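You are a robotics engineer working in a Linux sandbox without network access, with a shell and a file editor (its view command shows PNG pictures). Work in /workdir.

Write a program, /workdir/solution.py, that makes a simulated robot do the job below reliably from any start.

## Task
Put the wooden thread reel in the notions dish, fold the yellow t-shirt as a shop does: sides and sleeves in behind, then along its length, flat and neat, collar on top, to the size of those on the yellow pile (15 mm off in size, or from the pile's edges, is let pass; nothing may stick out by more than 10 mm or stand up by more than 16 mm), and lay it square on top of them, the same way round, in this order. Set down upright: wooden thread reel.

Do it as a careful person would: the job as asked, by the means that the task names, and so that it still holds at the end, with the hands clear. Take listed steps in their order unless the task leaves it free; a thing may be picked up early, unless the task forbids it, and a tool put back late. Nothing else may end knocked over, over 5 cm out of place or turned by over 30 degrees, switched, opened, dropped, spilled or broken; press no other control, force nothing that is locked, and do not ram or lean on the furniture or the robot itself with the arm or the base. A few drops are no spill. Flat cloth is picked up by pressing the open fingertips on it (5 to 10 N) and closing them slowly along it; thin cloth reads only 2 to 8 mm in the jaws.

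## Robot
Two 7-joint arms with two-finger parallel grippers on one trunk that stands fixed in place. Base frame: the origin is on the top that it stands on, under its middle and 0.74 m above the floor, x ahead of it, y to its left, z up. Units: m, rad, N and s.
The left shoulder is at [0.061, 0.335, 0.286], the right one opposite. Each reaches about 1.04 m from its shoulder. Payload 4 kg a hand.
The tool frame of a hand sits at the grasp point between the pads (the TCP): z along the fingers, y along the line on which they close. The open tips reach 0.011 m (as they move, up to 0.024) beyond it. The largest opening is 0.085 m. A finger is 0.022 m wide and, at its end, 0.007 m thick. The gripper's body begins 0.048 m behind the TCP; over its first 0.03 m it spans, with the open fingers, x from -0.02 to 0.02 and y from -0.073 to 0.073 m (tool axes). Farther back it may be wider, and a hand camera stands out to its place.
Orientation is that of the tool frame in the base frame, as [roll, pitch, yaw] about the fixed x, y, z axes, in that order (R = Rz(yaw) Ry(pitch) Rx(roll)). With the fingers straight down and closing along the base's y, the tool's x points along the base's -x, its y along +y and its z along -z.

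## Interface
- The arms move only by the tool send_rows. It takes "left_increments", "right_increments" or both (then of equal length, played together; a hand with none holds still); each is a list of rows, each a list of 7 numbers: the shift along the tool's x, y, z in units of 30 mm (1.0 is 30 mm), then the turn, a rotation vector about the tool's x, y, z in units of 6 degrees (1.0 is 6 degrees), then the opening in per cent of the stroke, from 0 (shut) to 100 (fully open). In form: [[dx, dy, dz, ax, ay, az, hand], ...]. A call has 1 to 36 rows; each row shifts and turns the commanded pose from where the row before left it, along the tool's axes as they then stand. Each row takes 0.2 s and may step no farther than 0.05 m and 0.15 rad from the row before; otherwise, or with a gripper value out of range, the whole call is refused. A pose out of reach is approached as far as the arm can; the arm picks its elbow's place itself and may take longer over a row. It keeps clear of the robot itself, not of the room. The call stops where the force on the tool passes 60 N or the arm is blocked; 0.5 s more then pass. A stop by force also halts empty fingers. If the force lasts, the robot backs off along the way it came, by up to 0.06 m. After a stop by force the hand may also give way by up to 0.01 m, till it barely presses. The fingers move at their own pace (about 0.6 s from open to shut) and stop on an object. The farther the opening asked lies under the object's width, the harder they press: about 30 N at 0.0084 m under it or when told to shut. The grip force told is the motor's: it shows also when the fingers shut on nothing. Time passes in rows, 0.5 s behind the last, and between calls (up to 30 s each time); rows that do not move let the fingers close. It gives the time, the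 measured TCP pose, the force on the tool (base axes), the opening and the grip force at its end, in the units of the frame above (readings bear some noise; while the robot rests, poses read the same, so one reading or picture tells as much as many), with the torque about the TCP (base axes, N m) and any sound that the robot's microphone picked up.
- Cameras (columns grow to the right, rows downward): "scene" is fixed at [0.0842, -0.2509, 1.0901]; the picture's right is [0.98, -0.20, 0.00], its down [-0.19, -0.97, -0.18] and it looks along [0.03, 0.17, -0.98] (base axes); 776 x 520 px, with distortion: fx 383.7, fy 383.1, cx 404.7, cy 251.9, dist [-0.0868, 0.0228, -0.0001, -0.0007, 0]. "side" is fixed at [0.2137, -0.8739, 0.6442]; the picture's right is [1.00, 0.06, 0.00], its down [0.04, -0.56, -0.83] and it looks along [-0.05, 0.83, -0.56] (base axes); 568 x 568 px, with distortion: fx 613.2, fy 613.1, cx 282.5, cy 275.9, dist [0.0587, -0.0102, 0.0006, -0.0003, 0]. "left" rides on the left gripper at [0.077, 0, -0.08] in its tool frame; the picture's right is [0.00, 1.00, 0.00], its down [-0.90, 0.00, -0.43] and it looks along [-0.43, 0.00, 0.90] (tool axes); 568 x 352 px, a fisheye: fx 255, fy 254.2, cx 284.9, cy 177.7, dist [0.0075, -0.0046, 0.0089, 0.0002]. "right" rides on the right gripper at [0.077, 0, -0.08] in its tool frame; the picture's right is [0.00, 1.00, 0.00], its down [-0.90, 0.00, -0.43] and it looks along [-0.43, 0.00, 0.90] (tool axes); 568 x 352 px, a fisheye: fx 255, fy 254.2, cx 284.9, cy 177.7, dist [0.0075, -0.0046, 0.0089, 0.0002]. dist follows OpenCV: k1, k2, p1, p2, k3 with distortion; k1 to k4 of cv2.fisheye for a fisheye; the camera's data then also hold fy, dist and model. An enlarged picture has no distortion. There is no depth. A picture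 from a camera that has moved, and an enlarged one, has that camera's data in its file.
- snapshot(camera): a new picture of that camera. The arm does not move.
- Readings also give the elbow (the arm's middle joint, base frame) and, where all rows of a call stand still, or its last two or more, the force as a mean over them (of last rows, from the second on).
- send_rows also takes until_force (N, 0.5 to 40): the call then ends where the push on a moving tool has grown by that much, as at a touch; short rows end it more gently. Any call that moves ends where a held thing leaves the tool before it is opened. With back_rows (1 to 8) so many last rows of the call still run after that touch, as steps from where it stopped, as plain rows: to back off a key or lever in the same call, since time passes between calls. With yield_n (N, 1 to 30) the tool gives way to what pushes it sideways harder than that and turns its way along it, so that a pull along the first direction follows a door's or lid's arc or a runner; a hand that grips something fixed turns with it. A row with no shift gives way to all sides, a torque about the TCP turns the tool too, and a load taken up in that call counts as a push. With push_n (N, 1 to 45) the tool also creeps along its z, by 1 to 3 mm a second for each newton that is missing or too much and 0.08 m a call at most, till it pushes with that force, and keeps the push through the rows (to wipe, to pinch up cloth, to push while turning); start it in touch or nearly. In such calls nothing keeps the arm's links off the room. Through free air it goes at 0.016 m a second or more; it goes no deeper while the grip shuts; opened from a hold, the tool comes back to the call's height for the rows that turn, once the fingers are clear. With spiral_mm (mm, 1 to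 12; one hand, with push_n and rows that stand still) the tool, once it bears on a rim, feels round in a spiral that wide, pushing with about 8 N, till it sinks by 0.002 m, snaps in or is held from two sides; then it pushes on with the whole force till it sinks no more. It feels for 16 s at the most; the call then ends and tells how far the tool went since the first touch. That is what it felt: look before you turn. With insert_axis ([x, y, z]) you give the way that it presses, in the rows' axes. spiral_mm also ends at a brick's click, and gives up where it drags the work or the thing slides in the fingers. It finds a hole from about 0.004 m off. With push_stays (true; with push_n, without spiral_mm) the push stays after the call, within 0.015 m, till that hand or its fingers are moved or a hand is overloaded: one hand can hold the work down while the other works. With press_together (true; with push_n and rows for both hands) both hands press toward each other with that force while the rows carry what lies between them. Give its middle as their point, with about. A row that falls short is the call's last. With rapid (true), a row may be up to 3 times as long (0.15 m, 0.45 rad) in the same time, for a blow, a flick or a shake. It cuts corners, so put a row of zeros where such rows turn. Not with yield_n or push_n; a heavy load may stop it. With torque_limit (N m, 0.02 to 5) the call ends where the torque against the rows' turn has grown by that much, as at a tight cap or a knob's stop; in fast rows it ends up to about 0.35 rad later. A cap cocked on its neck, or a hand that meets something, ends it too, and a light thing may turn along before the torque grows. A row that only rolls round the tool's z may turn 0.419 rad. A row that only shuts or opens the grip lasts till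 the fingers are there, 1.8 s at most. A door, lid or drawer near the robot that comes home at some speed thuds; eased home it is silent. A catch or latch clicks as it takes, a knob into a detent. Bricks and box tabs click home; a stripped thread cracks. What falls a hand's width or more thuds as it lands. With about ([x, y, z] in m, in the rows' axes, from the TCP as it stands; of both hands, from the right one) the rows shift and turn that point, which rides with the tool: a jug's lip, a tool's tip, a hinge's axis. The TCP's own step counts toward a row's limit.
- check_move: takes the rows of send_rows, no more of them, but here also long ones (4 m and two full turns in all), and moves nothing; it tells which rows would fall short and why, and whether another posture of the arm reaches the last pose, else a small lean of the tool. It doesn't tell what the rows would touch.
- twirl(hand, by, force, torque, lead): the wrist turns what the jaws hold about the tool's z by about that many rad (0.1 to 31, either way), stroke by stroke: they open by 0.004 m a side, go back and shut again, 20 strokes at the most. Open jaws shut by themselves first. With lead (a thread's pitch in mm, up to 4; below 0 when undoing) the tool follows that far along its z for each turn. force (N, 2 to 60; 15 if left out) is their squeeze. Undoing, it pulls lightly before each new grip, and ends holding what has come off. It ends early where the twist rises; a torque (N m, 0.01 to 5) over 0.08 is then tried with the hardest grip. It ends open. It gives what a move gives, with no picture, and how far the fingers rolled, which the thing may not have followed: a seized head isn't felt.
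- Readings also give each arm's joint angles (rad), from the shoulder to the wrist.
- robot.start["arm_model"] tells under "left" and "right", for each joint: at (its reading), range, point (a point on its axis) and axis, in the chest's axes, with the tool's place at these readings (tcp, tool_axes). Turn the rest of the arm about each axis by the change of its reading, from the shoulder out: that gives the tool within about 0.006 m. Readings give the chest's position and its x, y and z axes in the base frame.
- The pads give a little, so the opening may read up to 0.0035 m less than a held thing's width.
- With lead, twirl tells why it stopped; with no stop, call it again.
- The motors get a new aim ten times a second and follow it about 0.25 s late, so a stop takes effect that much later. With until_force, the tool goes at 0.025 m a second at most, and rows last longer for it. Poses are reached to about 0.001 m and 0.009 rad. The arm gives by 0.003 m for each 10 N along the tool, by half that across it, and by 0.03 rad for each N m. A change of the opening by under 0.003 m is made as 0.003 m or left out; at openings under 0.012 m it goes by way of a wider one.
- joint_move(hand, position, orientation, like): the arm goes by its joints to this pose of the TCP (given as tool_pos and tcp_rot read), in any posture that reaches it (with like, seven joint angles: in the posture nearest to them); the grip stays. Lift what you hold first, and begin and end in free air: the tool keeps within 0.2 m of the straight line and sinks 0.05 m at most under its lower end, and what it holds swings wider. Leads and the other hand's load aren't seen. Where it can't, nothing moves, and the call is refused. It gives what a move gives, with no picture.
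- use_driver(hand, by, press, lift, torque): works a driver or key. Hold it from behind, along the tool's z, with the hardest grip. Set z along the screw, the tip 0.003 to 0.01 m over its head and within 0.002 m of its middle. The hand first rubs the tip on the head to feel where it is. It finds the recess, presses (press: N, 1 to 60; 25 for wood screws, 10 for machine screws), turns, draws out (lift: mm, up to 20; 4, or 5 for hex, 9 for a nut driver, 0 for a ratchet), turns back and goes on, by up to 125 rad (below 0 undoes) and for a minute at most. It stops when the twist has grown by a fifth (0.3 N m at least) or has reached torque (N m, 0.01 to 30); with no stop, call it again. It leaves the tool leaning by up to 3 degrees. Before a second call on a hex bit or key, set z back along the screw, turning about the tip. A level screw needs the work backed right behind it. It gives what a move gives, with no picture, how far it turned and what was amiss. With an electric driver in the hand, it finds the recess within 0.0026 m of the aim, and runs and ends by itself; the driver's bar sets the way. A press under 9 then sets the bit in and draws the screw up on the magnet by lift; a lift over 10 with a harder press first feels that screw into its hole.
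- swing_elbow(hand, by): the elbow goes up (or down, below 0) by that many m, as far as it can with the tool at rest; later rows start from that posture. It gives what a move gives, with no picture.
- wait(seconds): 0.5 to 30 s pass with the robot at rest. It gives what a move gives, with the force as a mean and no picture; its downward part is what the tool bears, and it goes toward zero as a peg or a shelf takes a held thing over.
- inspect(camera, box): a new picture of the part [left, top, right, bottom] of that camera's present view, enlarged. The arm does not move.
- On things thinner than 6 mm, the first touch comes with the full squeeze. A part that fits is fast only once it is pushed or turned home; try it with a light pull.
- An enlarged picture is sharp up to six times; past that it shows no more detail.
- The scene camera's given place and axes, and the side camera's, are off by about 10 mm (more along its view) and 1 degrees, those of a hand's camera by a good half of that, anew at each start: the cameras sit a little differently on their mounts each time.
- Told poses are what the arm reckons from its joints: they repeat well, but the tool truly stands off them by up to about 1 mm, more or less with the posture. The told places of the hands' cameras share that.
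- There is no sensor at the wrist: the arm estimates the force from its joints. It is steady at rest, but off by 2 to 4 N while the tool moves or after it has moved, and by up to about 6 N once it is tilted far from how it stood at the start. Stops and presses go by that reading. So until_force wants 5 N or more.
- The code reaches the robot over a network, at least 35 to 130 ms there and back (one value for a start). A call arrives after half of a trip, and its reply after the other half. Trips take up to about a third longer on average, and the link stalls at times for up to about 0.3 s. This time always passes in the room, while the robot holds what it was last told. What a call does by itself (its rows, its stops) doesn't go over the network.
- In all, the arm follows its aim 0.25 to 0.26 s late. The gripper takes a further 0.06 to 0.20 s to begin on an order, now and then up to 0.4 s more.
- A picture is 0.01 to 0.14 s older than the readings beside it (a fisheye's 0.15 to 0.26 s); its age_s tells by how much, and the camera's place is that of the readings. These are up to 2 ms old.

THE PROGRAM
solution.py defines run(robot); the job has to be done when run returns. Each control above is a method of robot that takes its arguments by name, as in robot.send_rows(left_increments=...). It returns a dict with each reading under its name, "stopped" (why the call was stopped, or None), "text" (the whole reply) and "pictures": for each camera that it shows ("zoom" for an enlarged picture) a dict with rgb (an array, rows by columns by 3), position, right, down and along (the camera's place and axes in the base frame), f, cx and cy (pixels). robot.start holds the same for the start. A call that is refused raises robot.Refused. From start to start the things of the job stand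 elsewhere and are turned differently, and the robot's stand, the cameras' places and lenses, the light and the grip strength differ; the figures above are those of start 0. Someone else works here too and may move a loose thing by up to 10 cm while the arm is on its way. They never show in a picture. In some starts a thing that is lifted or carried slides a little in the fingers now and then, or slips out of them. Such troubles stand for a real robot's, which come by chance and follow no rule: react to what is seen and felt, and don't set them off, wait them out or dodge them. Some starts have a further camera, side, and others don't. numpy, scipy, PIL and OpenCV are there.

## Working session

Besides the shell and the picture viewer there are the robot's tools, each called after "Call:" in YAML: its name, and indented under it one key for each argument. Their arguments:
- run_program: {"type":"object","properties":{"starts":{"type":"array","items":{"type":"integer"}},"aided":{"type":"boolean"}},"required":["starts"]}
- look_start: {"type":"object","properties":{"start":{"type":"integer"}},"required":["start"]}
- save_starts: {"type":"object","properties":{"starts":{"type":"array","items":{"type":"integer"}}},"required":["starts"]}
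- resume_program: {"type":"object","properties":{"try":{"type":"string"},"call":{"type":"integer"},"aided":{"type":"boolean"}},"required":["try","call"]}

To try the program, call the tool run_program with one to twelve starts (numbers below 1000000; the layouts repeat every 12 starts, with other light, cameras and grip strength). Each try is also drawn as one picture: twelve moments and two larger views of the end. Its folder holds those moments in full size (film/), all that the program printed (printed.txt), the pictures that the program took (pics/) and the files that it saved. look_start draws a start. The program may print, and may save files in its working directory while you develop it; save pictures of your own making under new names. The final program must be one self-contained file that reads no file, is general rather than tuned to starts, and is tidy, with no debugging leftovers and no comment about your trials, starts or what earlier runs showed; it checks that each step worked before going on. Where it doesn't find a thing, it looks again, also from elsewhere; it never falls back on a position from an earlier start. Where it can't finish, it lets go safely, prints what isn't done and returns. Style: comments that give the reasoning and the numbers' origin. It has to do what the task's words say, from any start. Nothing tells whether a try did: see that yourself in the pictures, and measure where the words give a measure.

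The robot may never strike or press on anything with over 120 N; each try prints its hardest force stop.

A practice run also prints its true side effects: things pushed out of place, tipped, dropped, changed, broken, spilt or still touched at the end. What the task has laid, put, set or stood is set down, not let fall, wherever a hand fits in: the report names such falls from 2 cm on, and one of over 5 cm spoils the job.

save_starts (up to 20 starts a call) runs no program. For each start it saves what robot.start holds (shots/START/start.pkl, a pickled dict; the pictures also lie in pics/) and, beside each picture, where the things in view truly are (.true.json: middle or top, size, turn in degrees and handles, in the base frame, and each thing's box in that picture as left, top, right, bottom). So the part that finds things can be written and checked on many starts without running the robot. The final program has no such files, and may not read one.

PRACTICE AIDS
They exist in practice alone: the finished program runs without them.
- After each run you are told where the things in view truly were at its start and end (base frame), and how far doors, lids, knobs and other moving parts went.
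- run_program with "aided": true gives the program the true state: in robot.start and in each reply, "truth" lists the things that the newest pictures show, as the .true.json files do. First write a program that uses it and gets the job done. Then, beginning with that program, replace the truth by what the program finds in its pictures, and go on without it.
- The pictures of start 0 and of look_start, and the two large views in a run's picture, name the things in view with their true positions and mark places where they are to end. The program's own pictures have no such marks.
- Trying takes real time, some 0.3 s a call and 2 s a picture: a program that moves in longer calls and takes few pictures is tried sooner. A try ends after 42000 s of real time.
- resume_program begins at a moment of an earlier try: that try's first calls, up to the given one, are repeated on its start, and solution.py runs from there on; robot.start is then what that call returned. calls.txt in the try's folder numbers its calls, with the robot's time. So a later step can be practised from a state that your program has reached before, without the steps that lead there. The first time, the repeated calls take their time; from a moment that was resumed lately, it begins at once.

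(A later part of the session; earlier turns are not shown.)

View /workdir/pics/a.png

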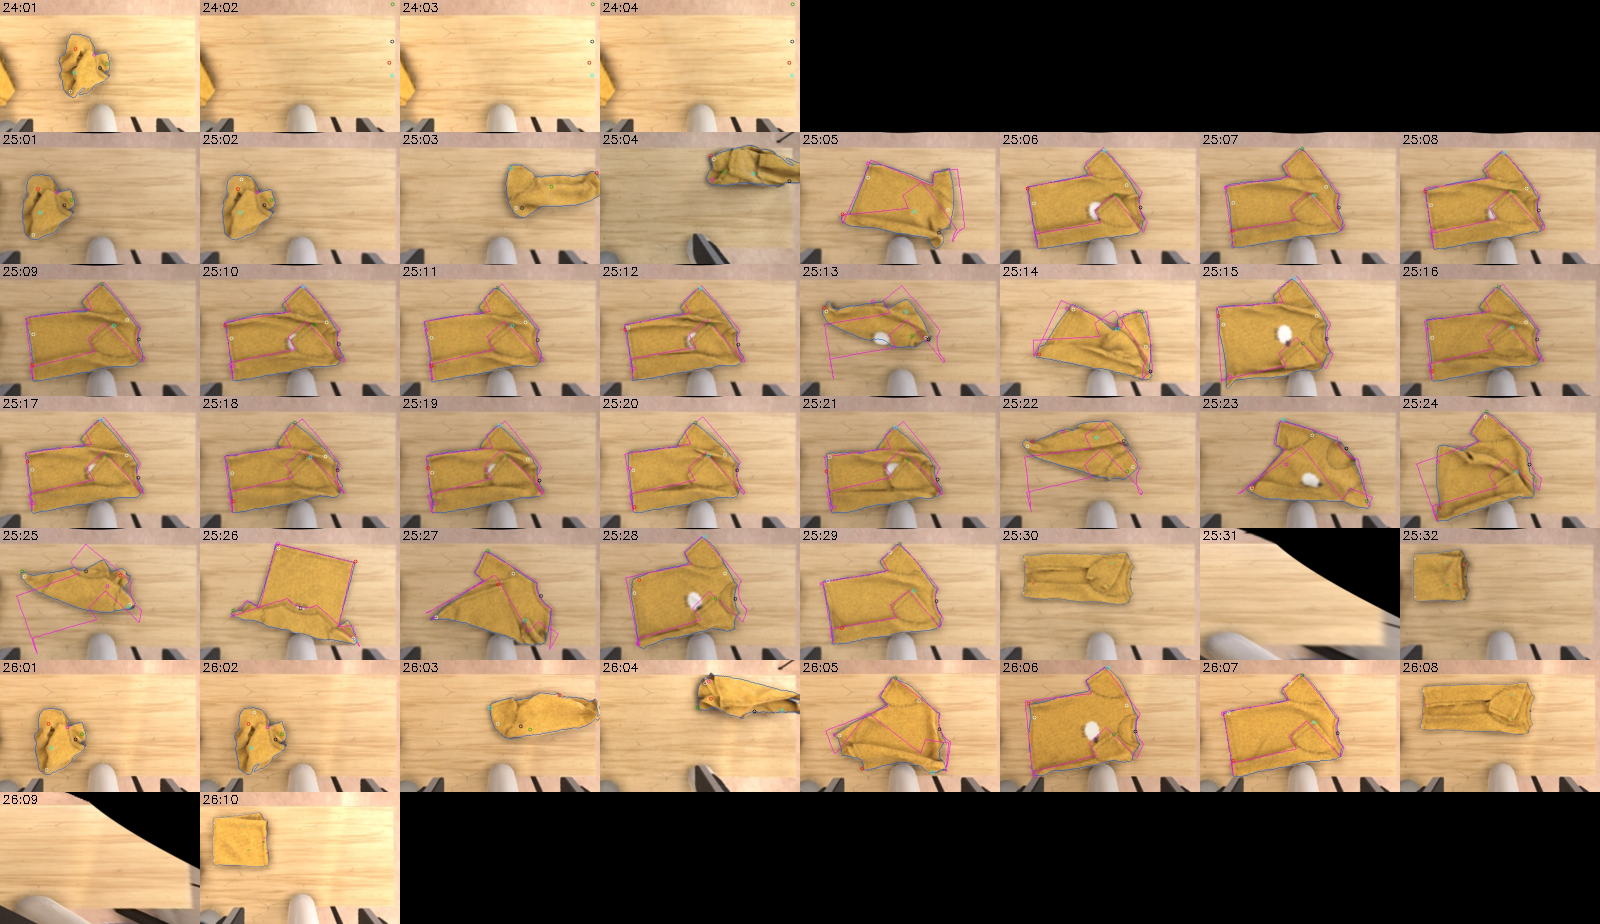

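```bash
cd /workdir; python3 - <<'E'
import cv2,numpy as np,glob
def g(s,i):
    im=cv2.imread(glob.glob(f'runs/033_start{s}/d{i:02d}_*')[0]); H,W=im.shape[:2]
    im=im[int(H*.1):int(H*.8),int(W*.3):int(W*.9)]; im=cv2.resize(im,None,fx=1.45,fy=1.45,interpolation=cv2.INTER_CUBIC)
    cv2.putText(im,f'{s}:{i}',(2,14),0,0.5,(0,0,0),1); return im
L=[(25,5),(25,6),(25,7),(25,9),(25,15),(25,16),(25,28),(25,29),(26,6),(26,7),(33,6),(33,7)]
ims=[g(*a) for a in L]
cv2.imwrite('pics/a.png',np.vstack([np.hstack(ims[i:i+4]) for i in range(0,12,4)]))
E
grep -n -E "^(STEP|lie|TIGHT|REPINCH)|    T " runs/033_start24/log.txt | cut -c1-250; sed -n '/STEP heap/,$p' runs/033_start24/log.txt | head -40 | cut -c1-220
```

```text
5:    T [[0.301, -0.241, 0.002], [0.281, -0.305, 0.002], [0.249, -0.35, 0.004], [0.218, -0.237, 0.001]] neck [0.234, -0.325, 0.027] open 0.22 top 0.093 [[0.155, -0.287, 0.017], [0.288, -0.353, 0.003], [0.354, -0.226, 0.005], [0.207, -0.186, 0.009]]
8:    T [[0.301, -0.241, 0.002], [0.281, -0.305, 0.002], [0.249, -0.35, 0.004], [0.218, -0.237, 0.001]] neck [0.234, -0.325, 0.027] open 0.22 top 0.093 [[0.155, -0.287, 0.017], [0.288, -0.353, 0.003], [0.354, -0.226, 0.005], [0.207, -0.186, 0.009]]
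11:    T [[0.301, -0.241, 0.002], [0.281, -0.305, 0.002], [0.249, -0.35, 0.004], [0.218, -0.237, 0.001]] neck [0.234, -0.325, 0.027] open 0.22 top 0.093 [[0.155, -0.287, 0.017], [0.288, -0.353, 0.003], [0.354, -0.226, 0.005], [0.207, -0.186, 0.009]]
14:    T [[0.301, -0.241, 0.002], [0.281, -0.305, 0.002], [0.249, -0.35, 0.004], [0.218, -0.237, 0.001]] neck [0.234, -0.325, 0.027] open 0.22 top 0.093 [[0.155, -0.287, 0.017], [0.288, -0.353, 0.003], [0.354, -0.226, 0.005], [0.207, -0.186, 0.009]]
17:    T [[0.301, -0.241, 0.002], [0.281, -0.305, 0.002], [0.249, -0.35, 0.004], [0.218, -0.237, 0.001]] neck [0.234, -0.325, 0.027] open 0.22 top 0.093 [[0.155, -0.287, 0.017], [0.288, -0.353, 0.003], [0.354, -0.226, 0.005], [0.207, -0.186, 0.009]]
21:    T [[0.301, -0.241, 0.002], [0.281, -0.305, 0.002], [0.249, -0.35, 0.004], [0.218, -0.237, 0.001]] neck [0.234, -0.325, 0.027] open 0.22 top 0.093 [[0.155, -0.287, 0.017], [0.288, -0.353, 0.003], [0.354, -0.226, 0.005], [0.207, -0.186, 0.009]]
32:    T [[0.301, -0.241, 0.002], [0.281, -0.305, 0.002], [0.249, -0.35, 0.004], [0.218, -0.237, 0.001]] neck [0.234, -0.325, 0.027] open 0.22 top 0.093 [[0.155, -0.287, 0.017], [0.288, -0.353, 0.003], [0.354, -0.226, 0.005], [0.207, -0.186, 0.009]]
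40:    T [[0.301, -0.241, 0.002], [0.281, -0.305, 0.002], [0.249, -0.35, 0.004], [0.218, -0.237, 0.001]] neck [0.234, -0.325, 0.027] open 0.22 top 0.093 [[0.155, -0.287, 0.017], [0.288, -0.353, 0.003], [0.354, -0.226, 0.005], [0.207, -0.186, 0.009]]
47:    T [[0.301, -0.241, 0.002], [0.281, -0.305, 0.002], [0.249, -0.35, 0.004], [0.218, -0.237, 0.001]] neck [0.234, -0.325, 0.027] open 0.22 top 0.093 [[0.155, -0.287, 0.017], [0.288, -0.353, 0.003], [0.354, -0.226, 0.005], [0.207, -0.186, 0.009]]
50:    T [[0.301, -0.241, 0.002], [0.281, -0.305, 0.002], [0.249, -0.35, 0.004], [0.218, -0.237, 0.001]] neck [0.234, -0.325, 0.027] open 0.22 top 0.093 [[0.155, -0.287, 0.017], [0.288, -0.353, 0.003], [0.354, -0.226, 0.005], [0.207, -0.186, 0.009]]
53:    T [[0.301, -0.241, 0.002], [0.281, -0.305, 0.002], [0.249, -0.35, 0.004], [0.218, -0.237, 0.001]] neck [0.234, -0.325, 0.027] open 0.22 top 0.093 [[0.155, -0.287, 0.017], [0.288, -0.353, 0.003], [0.354, -0.226, 0.005], [0.207, -0.186, 0.009]]
56:    T [[0.301, -0.241, 0.002], [0.281, -0.305, 0.002], [0.249, -0.35, 0.004], [0.218, -0.237, 0.001]] neck [0.234, -0.325, 0.027] open 0.22 top 0.093 [[0.155, -0.287, 0.017], [0.288, -0.353, 0.003], [0.354, -0.226, 0.005], [0.207, -0.186, 0.009]]
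59:    T [[0.301, -0.241, 0.002], [0.281, -0.305, 0.002], [0.249, -0.35, 0.004], [0.218, -0.237, 0.001]] neck [0.234, -0.325, 0.027] open 0.22 top 0.093 [[0.155, -0.287, 0.017], [0.288, -0.353, 0.003], [0.354, -0.226, 0.005], [0.207, -0.186, 0.009]]
62:    T [[0.301, -0.241, 0.002], [0.281, -0.305, 0.002], [0.249, -0.35, 0.004], [0.218, -0.237, 0.001]] neck [0.234, -0.325, 0.027] open 0.22 top 0.093 [[0.155, -0.287, 0.017], [0.288, -0.353, 0.003], [0.354, -0.226, 0.005], [0.207, -0.186, 0.009]]
71:    T [[0.301, -0.241, 0.002], [0.281, -0.305, 0.002], [0.249, -0.35, 0.004], [0.218, -0.237, 0.001]] neck [0.234, -0.325, 0.027] open 0.22 top 0.093 [[0.155, -0.287, 0.017], [0.288, -0.353, 0.003], [0.354, -0.226, 0.005], [0.207, -0.186, 0.009]]
72:lie 0.026676 0.0 None
73:STEP heap
87:    T [[0.252, -0.634, -0.69], [0.266, -0.766, -0.686], [0.455, -0.645, -0.733], [0.209, -0.644, -0.721]] neck [0.325, -0.644, -0.727] open 0.24 top -0.67 [[0.197, -0.652, -0.718], [0.268, -0.79, -0.72], [0.457, -0.643, -0.719], [0.314, -0.602, -0
90:    T [[0.252, -0.634, -0.69], [0.266, -0.766, -0.686], [0.455, -0.645, -0.733], [0.209, -0.644, -0.721]] neck [0.325, -0.644, -0.727] open 0.24 top -0.67 [[0.197, -0.652, -0.718], [0.268, -0.79, -0.72], [0.457, -0.643, -0.719], [0.314, -0.602, -0
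95:    T [[0.252, -0.634, -0.69], [0.266, -0.766, -0.686], [0.455, -0.645, -0.733], [0.209, -0.644, -0.721]] neck [0.325, -0.644, -0.727] open 0.24 top -0.67 [[0.197, -0.652, -0.718], [0.268, -0.79, -0.72], [0.457, -0.643, -0.719], [0.314, -0.602, -0
98:    T [[0.252, -0.634, -0.69], [0.266, -0.766, -0.686], [0.455, -0.645, -0.733], [0.209, -0.644, -0.721]] neck [0.325, -0.644, -0.727] open 0.24 top -0.67 [[0.197, -0.652, -0.718], [0.268, -0.79, -0.72], [0.457, -0.643, -0.719], [0.314, -0.602, -0
101:    T [[0.252, -0.634, -0.69], [0.266, -0.766, -0.686], [0.455, -0.645, -0.733], [0.209, -0.644, -0.721]] neck [0.325, -0.644, -0.727] open 0.24 top -0.67 [[0.197, -0.652, -0.718], [0.268, -0.79, -0.72], [0.457, -0.643, -0.719], [0.314, -0.602, -
107:    T [[0.252, -0.634, -0.69], [0.266, -0.766, -0.686], [0.455, -0.645, -0.733], [0.209, -0.644, -0.721]] neck [0.325, -0.644, -0.727] open 0.24 top -0.67 [[0.197, -0.652, -0.718], [0.268, -0.79, -0.72], [0.457, -0.643, -0.719], [0.314, -0.602, -
110:    T [[0.252, -0.634, -0.69], [0.266, -0.766, -0.686], [0.455, -0.645, -0.733], [0.209, -0.644, -0.721]] neck [0.325, -0.644, -0.727] open 0.24 top -0.67 [[0.197, -0.652, -0.718], [0.268, -0.79, -0.72], [0.457, -0.643, -0.719], [0.314, -0.602, -
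115:    T [[0.252, -0.634, -0.69], [0.266, -0.766, -0.686], [0.455, -0.645, -0.733], [0.209, -0.644, -0.721]] neck [0.325, -0.644, -0.727] open 0.24 top -0.67 [[0.197, -0.652, -0.718], [0.268, -0.79, -0.72], [0.457, -0.643, -0.719], [0.314, -0.602, -
118:    T [[0.252, -0.634, -0.69], [0.266, -0.766, -0.686], [0.455, -0.645, -0.733], [0.209, -0.644, -0.721]] neck [0.325, -0.644, -0.727] open 0.24 top -0.67 [[0.197, -0.652, -0.718], [0.268, -0.79, -0.72], [0.457, -0.643, -0.719], [0.314, -0.602, -
121:    T [[0.252, -0.634, -0.69], [0.266, -0.766, -0.686], [0.455, -0.645, -0.733], [0.209, -0.644, -0.721]] neck [0.325, -0.644, -0.727] open 0.24 top -0.67 [[0.197, -0.652, -0.718], [0.268, -0.79, -0.72], [0.457, -0.643, -0.719], [0.314, -0.602, -
125:    T [[0.252, -0.634, -0.69], [0.266, -0.766, -0.686], [0.455, -0.645, -0.733], [0.209, -0.644, -0.721]] neck [0.325, -0.644, -0.727] open 0.24 top -0.67 [[0.197, -0.652, -0.718], [0.268, -0.79, -0.72], [0.457, -0.643, -0.719], [0.314, -0.602, -
132:STEP END
STEP heap
[74.0 r76] go 12 rows {} arrived=True 
    R [0.164, -0.23, 0.024] F[-1.1, -0.6, 6.4] gap 45.6 gf 0.3 q[-0.07, 0.77, -0.22, 2.46, -0.36, 0.46, -0.2]
[76.3 r113] go 6 rows {} arrived=True 
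    R [0.164, -0.231, 0.026] F[-0.6, -2.0, 5.6] gap 5.3 gf 27.6 q[-0.07, 0.76, -0.22, 2.46, -0.36, 0.47, -0.2]
[80.2 r183] go 17 rows {} arrived=True 
    R [0.308, -0.054, 0.544] F[0.7, 0.9, -0.6] gap 4.8 gf 26.4 q[0.42, 0.15, -0.54, 0.95, 0.09, 1.92, -0.92]
[85.2 r256] go 18 rows {} arrived=True 
    R [0.31, -0.639, 0.083] F[0.3, 0.0, 1.2] gap 4.8 gf 26.3 q[-0.72, 0.54, 0.25, 1.99, -0.22, 0.64, 1.1]
[87.8 r284] go 5 rows {} arrived=True 
    R [0.31, -0.64, 0.112] F[0.0, 0.9, -0.1] gap 60.7 gf 0.1 q[-0.71, 0.48, 0.26, 1.96, -0.18, 0.73, 1.08]
[91.1 r307] go 10 rows {} arrived=True 
    L [0.42, 0.199, 0.284] F[-0.7, -1.0, -1.3] gap 85.2 gf 0.2 q[0.48, 0.2, 0.17, 1.7, -0.04, 1.24, -0.3]
    R [0.3, -0.31, 0.363] F[-0.6, -0.2, 1.3] gap 84.7 gf 0.1 q[-0.12, -0.17, -0.15, 1.83, -0.03, 1.48, -0.03]
    T [[0.252, -0.634, -0.69], [0.266, -0.766, -0.686], [0.455, -0.645, -0.733], [0.209, -0.644, -0.721]] neck [0.325, -0.644, -0.727] open 0.24 top -0.67 [[0.197, -0.652, -0.718], [0.268, -0.79, -0.72], [0.457, -0.643, 
[93.7 r309] go 6 rows {} arrived=True 
    R [0.3, -0.549, 0.381] F[-0.4, 0.4, -1.0] gap 84.7 gf 0.1 q[-0.4, 0.02, 0.36, 1.6, -0.01, 1.52, 0.76]
    T [[0.252, -0.634, -0.69], [0.266, -0.766, -0.686], [0.455, -0.645, -0.733], [0.209, -0.644, -0.721]] neck [0.325, -0.644, -0.727] open 0.24 top -0.67 [[0.197, -0.652, -0.718], [0.268, -0.79, -0.72], [0.457, -0.643, 
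[96.1 r311] go 5 rows {} arrived=True 
    L [0.42, 0.378, 0.304] F[-1.0, -1.0, -0.5] gap 85.2 gf 0.1 q[0.14, 0.15, 0.33, 1.72, -0.05, 1.29, 0.2]
[100.2 r314] go 14 rows {} arrived=True 
    R [0.225, 0.042, 0.287] F[-1.2, -0.3, 1.0] gap 84.7 gf 0.0 q[0.5, 0.34, -0.62, 1.62, -0.07, 1.25, -1.52]
    T [[0.252, -0.634, -0.69], [0.266, -0.766, -0.686], [0.455, -0.645, -0.733], [0.209, -0.644, -0.721]] neck [0.325, -0.644, -0.727] open 0.24 top -0.67 [[0.197, -0.652, -0.718], [0.268, -0.79, -0.72], [0.457, -0.643, 
[103.3 r317] go 9 rows {} arrived=True 
    R [0.218, 0.089, 0.283] F[0.2, 0.0, -0.3] gap 84.7 gf 0.1 q[0.72, 0.66, -0.84, 1.23, 0.32, 1.64, -0.7]
    T [[0.252, -0.634, -0.69], [0.266, -0.766, -0.686], [0.455, -0.645, -0.733], [0.209, -0.644, -0.721]] neck [0.325, -0.644, -0.727] open 0.24 top -0.67 [[0.197, -0.652, -0.718], [0.268, -0.79, -0.72], [0.457, -0.643, 
[105.8 r319] go 9 rows {} arrived=True 
    R [0.173, 0.097, 0.284] F[0.5, 1.2, 1.0] gap 84.7 gf 0.1 q[0.87, 0.71, -1.07, 1.29, 0.64, 1.73, 0.13]
    T [[0.252, -0.634, -0.69], [0.266, -0.766, -0.686], [0.455, -0.645, -0.733], [0.209, -0.644, -0.721]] neck [0.325, -0.644, -0.727] open 0.24 top -0.67 [[0.197, -0.652, -0.718], [0.268, -0.79, -0.72], [0.457, -0.643, 
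[111.8 r324] go 21 rows {} arrived=True 
    L [0.42, 0.2, 0.284] F[0.5, -0.8, 0.1] gap 85.2 gf 0.1 q[0.51, 0.2, 0.2, 1.71, -0.04, 1.24, -0.3]
    R [0.3, -0.309, 0.365] F[-0.8, 1.5, -0.9] gap 84.7 gf 0.1 q[-0.44, -0.18, -0.41, 1.82, -0.07, 1.49, 0.04]
[114.0 r326] jump 
    R [0.3, -0.31, 0.364] F[-0.8, 0.8, 0.2] gap 84.7 gf 0.1 q[0.06, -0.17, -0.01, 1.83, 0.0, 1.48, -0.08]
    T [[0.252, -0.634, -0.69], [0.266, -0.766, -0.686], [0.455, -0.645, -0.733], [0.209, -0.644, -0.721]] neck [0.325, -0.644, -0.727] open 0.24 top -0.67 [[0.197, -0.652, -0.718], [0.268, -0.79, -0.72], [0.457, -0.643, 
[116.6 r328] go 6 rows {} arrived=True 
    R [0.3, -0.051, 0.404] F[0.2, -1.8, 0.8] gap 84.7 gf 0.1 q[0.45, 0.16, -0.49, 1.4, 0.07, 1.6, -0.93]
    T [[0.252, -0.634, -0.69], [0.266, -0.766, -0.686], [0.455, -0.645, -0.733], [0.209, -0.644, -0.721]] neck [0.325, -0.644, -0.727] open 0.24 top -0.67 [[0.197, -0.652, -0.718], [0.268, -0.79, -0.72], [0.457, -0.643, 
[119.0 r330] go 5 rows {} arrived=True 
    L [0.421, 0.378, 0.304] F[0.8, -1.4, -1.0] gap 85.2 gf 0.0 q[0.17, 0.15, 0.36, 1.72, -0.05, 1.29, 0.2]
```

View /workdir/pics/a.png

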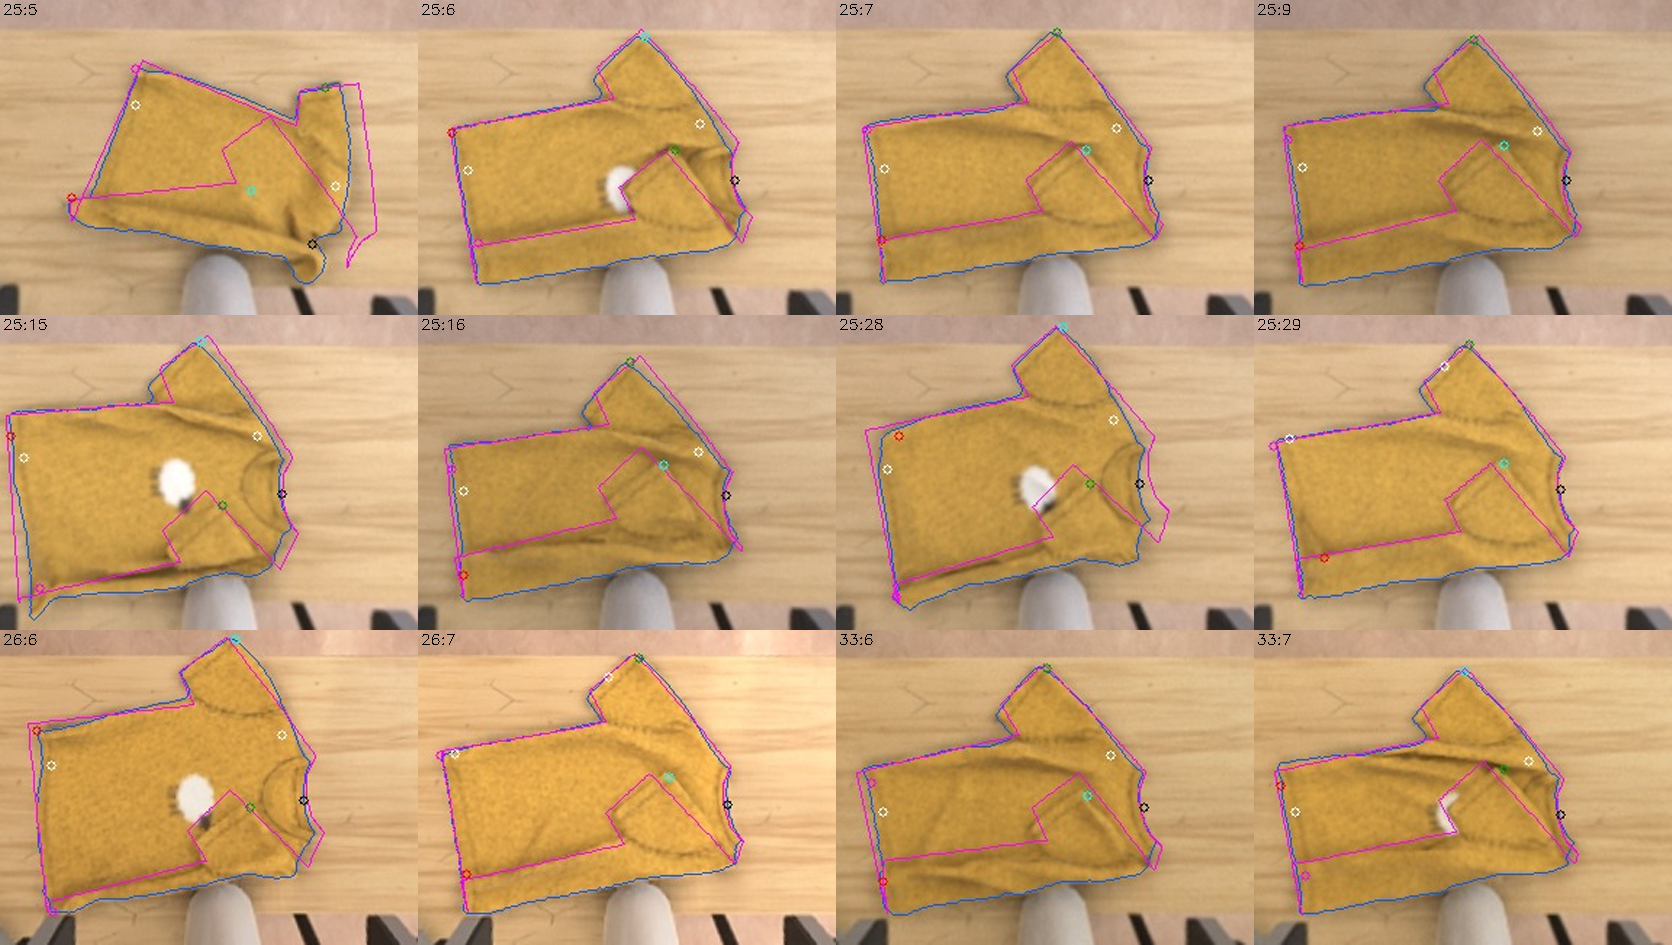

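```bash
cd /workdir; for s in 25 26 29 31 32 33 34 35; do echo "== $s"; grep -E "^(N |size|flaps|collar)" runs/033_start$s/log.txt | cut -c1-230; done; grep -h FULL runs/033_start25/log.txt | tail -1; cat dev/fin.py
```

```text
== 25
flaps [np.float64(0.0457887923621165), np.float64(0.09698965743353644)]
size 0.378 [0.18  0.173 0.168 0.165 0.166 0.163 0.159 0.158 0.156 0.15 ] 0.0 88
collar [ 0.2985 -0.155 ] [ 0.305      -0.03548736]
size 0.195 [0.179 0.176 0.174 0.171 0.17  0.168 0.167 0.166 0.167 0.166] 0.0 93
N laid over [ 1. -1.  4.  4.] print [-16. -47.] med/top 0.0692 0.0817 10492 peaks [[0.06, -0.071], [0.06, -0.036], [0.04, -0.078], [-0.06, -0.012]]
N  true [[-51, 58], [77, 33], [-14, 3], [33, 37], [-3, 100]] 0.079 [[-87, 83], [-78, -98], [74, -104], [88, 84]]
N pats over [-1. -3.  6.  8.] print [-19. -46.] med/top 0.0626 0.0739 9892 peaks [[0.044, -0.078], [0.054, -0.056], [-0.046, -0.078], [0.06, -0.023]]
N  true [[-52, 60], [77, 34], [-13, 5], [35, 37], [-6, 100]] 0.074 [[-88, 82], [-83, -96], [71, -111], [86, 84]]
N pats over [-0.  0.  5.  9.] print [-19. -48.] med/top 0.0648 0.0746 10188 peaks [[0.058, -0.078], [0.054, -0.046], [0.026, -0.068], [-0.058, -0.078]]
N  true [[-52, 60], [77, 33], [-13, 5], [35, 36], [-5, 98]] 0.071 [[-88, 83], [-84, -99], [71, -111], [88, 82]]
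N pats over [-1. -2.  5. 11.] print [-19. -49.] med/top 0.0635 0.0706 10814 peaks [[0.055, -0.078], [0.05, -0.049], [-0.053, -0.078], [-0.06, -0.04]]
N  true [[-52, 59], [77, 32], [-13, 5], [35, 35], [-5, 98]] 0.07 [[-88, 82], [-83, -101], [71, -111], [88, 82]]
== 26
flaps [np.float64(0.049509648087386726), np.float64(0.09651926499269142)]
size 0.384 [0.18  0.171 0.166 0.164 0.163 0.162 0.158 0.157 0.155 0.154] 0.0 89
collar [ 0.301 -0.152] [ 0.305      -0.02154968]
size 0.194 [0.186 0.184 0.182 0.177 0.174 0.173 0.172 0.169 0.166 0.165] 0.0 92
N laid over [ 12. -11.   8.   6.] print [ -7. -64.] med/top 0.049 0.0654 398 peaks []
N  true [[-75, 83], [54, 73], [-9, 39], [29, 39], [5, 89]] 0.076 [[107, 66], [-92, 75], [-82, -90], [73, -100]]
N pats over [  9. -14.   9.   6.] print [ -5. -63.] med/top 0.0502 0.0532 388 peaks []
N  true [[-76, 81], [52, 72], [-10, 40], [29, 40], [4, 88]] 0.07 [[107, 67], [-95, 75], [-83, -93], [75, -101]]
== 29
flaps [np.float64(0.0442523876307353), np.float64(0.0966428750379685)]
size 0.386 [0.174 0.17  0.165 0.165 0.164 0.164 0.162 0.162 0.159 0.157] 0.0 89
collar [ 0.2905 -0.155 ] [ 0.305      -0.02259367]
size 0.202 [0.172 0.171 0.171 0.17  0.168 0.167 0.169 0.17  0.17  0.171] 0.0 98
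N laid over [ 8. -4. -2.  4.] print [-11. -38.] med/top 0.0723 0.0817 10134 peaks [[0.06, -0.01], [-0.06, -0.025], [0.04, -0.006], [0.06, -0.061]]
N  true [[-39, 55], [71, 50], [22, 30], [42, 29], [-8, 102]] 0.079 [[-83, 89], [-73, -96], [83, -90], [94, 90]]
N pats over [ 7. -7. -1.  7.] print [-10. -39.] med/top 0.063 0.0715 11174 peaks [[-0.06, -0.078], [0.06, 0.004], [0.033, -0.007], [0.06, -0.071]]
N  true [[-39, 59], [69, 50], [21, 30], [42, 29], [-9, 103]] 0.073 [[-84, 89], [-75, -100], [79, -93], [94, 91]]
N pats over [ 8. -7. -2.  7.] print [ -9. -39.] med/top 0.0626 0.0704 11098 peaks [[0.06, -0.015], [0.037, -0.006], [0.06, -0.074], [-0.06, -0.078]]
N  true [[-39, 58], [68, 49], [21, 30], [43, 29], [-8, 103]] 0.07 [[-84, 89], [-76, -100], [80, -93], [94, 90]]
N pats over [ 9. -7. -2.  7.] print [ -9. -40.] med/top 0.0624 0.071 11262 peaks [[0.054, -0.008], [-0.06, -0.078], [0.06, -0.059]]
N  true [[-39, 58], [69, 49], [22, 30], [43, 28], [-7, 103]] 0.07 [[-83, 89], [-75, -101], [81, -93], [95, 89]]
== 31
flaps [np.float64(0.046655896622022075), np.float64(0.09232567091798255)]
size 0.382 [0.164 0.16  0.16  0.163 0.164 0.164 0.164 0.167 0.168 0.166] 0.0 90
collar [ 0.2955  -0.15472] [ 0.305      -0.03122322]
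size 0.194 [0.179 0.174 0.17  0.174 0.174 0.174 0.172 0.169 0.169 0.17 ] 0.0 94
N laid over [ 6. -7.  5.  5.] print [-14. -53.] med/top 0.0624 0.0837 9435 peaks [[0.06, -0.053], [-0.06, -0.012], [0.06, -0.02], [0.06, 0.016]]
N  true [[-66, 72], [76, 55], [-8, 11], [25, 36], [-1, 93]] 0.083 [[94, 60], [-94, 77], [-81, -97], [78, -93]]
N pats over [ 6. -7. 10. 10.] print [-17. -56.] med/top 0.06 0.0779 9901 peaks [[0.06, -0.044], [0.06, -0.078], [0.058, -0.009], [0.06, 0.025]]
N  true [[-65, 73], [78, 54], [-9, 11], [25, 37], [-2, 93]] 0.08 [[93, 61], [-96, 76], [-88, -92], [69, -100]]
N pats over [ 7. -7.  9. 11.] print [-16. -56.] med/top 0.0598 0.0775 9577 peaks [[0.057, -0.062], [0.06, -0.026], [0.06, 0.009], [0.031, -0.078]]
N  true [[-65, 73], [79, 53], [-9, 11], [25, 37], [-2, 93]] 0.079 [[93, 61], [-96, 76], [-88, -92], [71, -99]]
N pats over [ 7. -8.  9. 11.] print [-16. -56.] med/top 0.06 0.077 10001 peaks [[0.06, -0.034], [0.06, 0.004], [0.058, -0.075], [-0.06, -0.052]]
N  true [[-65, 73], [79, 53], [-9, 11], [25, 37], [-2, 92]] 0.076 [[94, 61], [-96, 76], [-88, -92], [72, -105]]
== 32
flaps [np.float64(0.03660011822034254), np.float64(0.08921342763039966)]
size 0.385 [0.175 0.17  0.165 0.165 0.166 0.165 0.163 0.163 0.164 0.165] 0.0 88
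collar [ 0.3095 -0.175 ] [ 0.305      -0.04494464]
size 0.194 [0.186 0.184 0.184 0.18  0.178 0.176 0.176 0.172 0.172 0.173] 0.0 91
N laid over [ 2. -2. -2.  4.] print [-19. -51.] med/top 0.0603 0.0792 3453 peaks [[0.031, -0.074], [-0.043, -0.078]]
N  true [[-28, 60], [72, 47], [-16, 13], [51, 21], [-6, 95]] 0.083 [[94, 69], [-82, 87], [-76, -102], [77, -97]]
N pats over [ 2. -5. -2. 11.] print [-20. -53.] med/top 0.0612 0.0709 937 peaks [[-0.039, -0.078]]
N  true [[-28, 60], [73, 46], [-16, 13], [51, 21], [-8, 93]] 0.073 [[91, 68], [-84, 84], [-77, -105], [77, -103]]
N pats over [ 1. -7. -1. 12.] print [-21. -54.] med/top 0.0 1.0 0 peaks []
N  true [[-28, 60], [73, 46], [-16, 13], [51, 21], [-8, 93]] 0.073 [[91, 68], [-84, 84], [-77, -105], [76, -104]]
== 33
flaps [np.float64(0.04735363018010422), np.float64(0.0916182690093163)]
size 0.385 [0.172 0.169 0.166 0.164 0.162 0.161 0.161 0.158 0.156 0.153] 0.0 89
collar [ 0.3035 -0.19  ] [ 0.305      -0.05681311]
size 0.199 [0.174 0.174 0.171 0.169 0.168 0.17  0.171 0.17  0.17  0.17 ] 0.0 95
N laid over [ 8.  8. 16.  1.] print [ -6. -45.] med/top 0.0658 0.0819 9662 peaks [[0.06, -0.058], [0.037, -0.066], [0.031, -0.002], [-0.06, -0.048]]
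N  true [[-89, 82], [61, 67], [-2, 52], [-83, 88], [25, 101]] 0.08 [[-118, 74], [-80, -83], [80, -91], [106, 75]]
N pats over [10.  6. 16.  0.] print [ -2. -43.] med/top 0.0632 0.0729 9981 peaks [[0.06, -0.033], [0.042, 0.017], [-0.06, -0.015], [0.054, -0.073]]
N  true [[-89, 85], [63, 67], [-2, 54], [-84, 88], [25, 102]] 0.069 [[-119, 74], [-88, -72], [80, -95], [107, 75]]
N pats over [ 7.  3. 16.  0.] print [ -2. -45.] med/top 0.0601 0.069 10996 peaks [[0.033, 0.011], [-0.06, -0.048], [0.06, -0.05]]
N  true [[-89, 86], [64, 68], [-2, 54], [-85, 88], [25, 101]] 0.068 [[-118, 74], [-88, -72], [79, -96], [107, 74]]
N pats over [ 8.  3. 15. -1.] print [ -1. -45.] med/top 0.0605 0.0691 10842 peaks [[0.035, 0.01], [0.047, -0.072]]
N  true [[-89, 86], [64, 68], [-1, 53], [-84, 88], [25, 101]] 0.067 [[-119, 73], [-89, -73], [79, -96], [107, 74]]
== 34
flaps [np.float64(0.04585211739131359), np.float64(0.0883026472096482)]
size 0.381 [0.162 0.163 0.16  0.162 0.165 0.164 0.161 0.16  0.16  0.155] 0.0 89
collar [ 0.295    -0.194616] [ 0.305      -0.07596709]
size 0.187 [0.182 0.176 0.176 0.175 0.172 0.173 0.172 0.169 0.167 0.166] 0.0 93
N laid over [ -4. -18.   1.  11.] print [-28. -62.] med/top 0.0565 0.0723 8758 peaks [[0.06, -0.046], [-0.06, -0.066], [0.025, -0.078]]
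N  true [[-42, 66], [40, 55], [-13, 10], [48, 7], [0, 80]] 0.082 [[-81, 69], [-84, -99], [70, -104], [84, 56]]
N pats over [ -4. -17.   1.  14.] print [-28. -66.] med/top 0.0565 0.0652 9683 peaks []
N  true [[-43, 65], [40, 55], [-13, 9], [49, 5], [0, 79]] 0.071 [[-81, 69], [-85, -108], [69, -110], [68, 70]]
== 35
flaps [np.float64(0.039433943261087706), np.float64(0.09870541575407782)]
size 0.38 [0.176 0.173 0.171 0.168 0.17  0.168 0.167 0.166 0.163 0.163] 0.0 90
collar [ 0.305 -0.22 ] [ 0.305      -0.10408204]
size 0.193 [0.187 0.186 0.184 0.184 0.182 0.18  0.178 0.176 0.172 0.172] 0.0 96
N laid over [14. -5.  5. 10.] print [-12. -56.] med/top 0.0648 0.0806 10965 peaks [[0.06, -0.045], [-0.06, -0.01], [-0.055, -0.078], [0.06, -0.01]]
N  true [[-46, 47], [76, 62], [5, 29], [27, 26], [-7, 93]] 0.079 [[-91, 76], [-80, -106], [86, -91], [108, 70]]
N pats over [12. -3.  6. 11.] print [-12. -57.] med/top 0.061 0.0699 11506 peaks [[-0.06, 0.004], [0.06, -0.042], [-0.06, -0.032]]
N  true [[-50, 47], [78, 61], [4, 30], [26, 26], [-10, 92]] 0.069 [[-94, 74], [-78, -112], [86, -95], [106, 74]]
N pats over [12. -5.  7. 12.] print [-12. -58.] med/top 0.0613 0.0695 11339 peaks [[-0.06, 0.005], [0.06, -0.076], [0.06, -0.035]]
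N  true [[-50, 48], [78, 61], [4, 31], [26, 26], [-11, 90]] 0.069 [[-96, 73], [-80, -113], [86, -96], [103, 74]]
N pats over [10. -6.  7. 13.] print [-13. -60.] med/top 0.0622 0.0694 10847 peaks [[-0.06, -0.028], [0.06, -0.074]]
N  true [[-50, 48], [79, 60], [4, 31], [26, 26], [-11, 90]] 0.068 [[-96, 73], [-80, -113], [86, -96], [104, 73]]
FULL {'name': 'yellow t-shirt', 'centre': [0.246, 0.119, 0.052], 'corners': [[0.124, 0.065, 0.033], [0.3, 0.015, 0.061], [0.355, 0.159, 0.045], [0.176, 0.233, 0.051]], 'top_z': 0.07, 'own_corners': [[0.156, 0.093, 0.042], [0.22, 0.208, 0.044], [0.22, 0.114, 0.046], [0.205, 0.169, 0.054]], 'lies_open': 0.32, 'neck': [0.133, 0.149, 0.042]}
# fin.py run... : the last pictures, laid out in the pile's frame
exec(open('/workdir/dev/fits.py').read().split("if __name__")[0])
def seat_of(run,hand=1):
    l=[l for l in open(f'/workdir/runs/{run}/log.txt') if l.startswith('pile')]
    txt=open(f'/workdir/runs/{run}/log.txt').read(); txt=txt[txt.index('dict_values'):]
    return np.array(ast.literal_eval(re.findall(r'array\((\[[^\]]*\])',txt)[hand]))
if __name__=='__main__':
  ims=[]
  for run in sys.argv[1:]:
    L=list(looks(run)); seat=seat_of(run)
    for f,pile,t,op in [L[-9],L[-5]]+L[-3:]:
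        p=Picture(raw(f),seat); g=np.arange(-0.15,0.15,0.0009); U,V=np.meshgrid(g,-g)
        P=pile.place(np.dstack([U,V])); m=p.project(np.dstack([P,np.full_like(U,0.055)])).astype(np.float32)
        im=cv2.remap(p.rgb,m[...,0],m[...,1],cv2.INTER_CUBIC); c=lambda u,v:(int((u+0.15)/0.0009),int((0.15-v)/0.0009))
        cv2.rectangle(im,c(-0.09,0.0995),c(0.09,-0.0995),(0,0,255),1); ims.append(im)
  save('a.png',ims,5)
```

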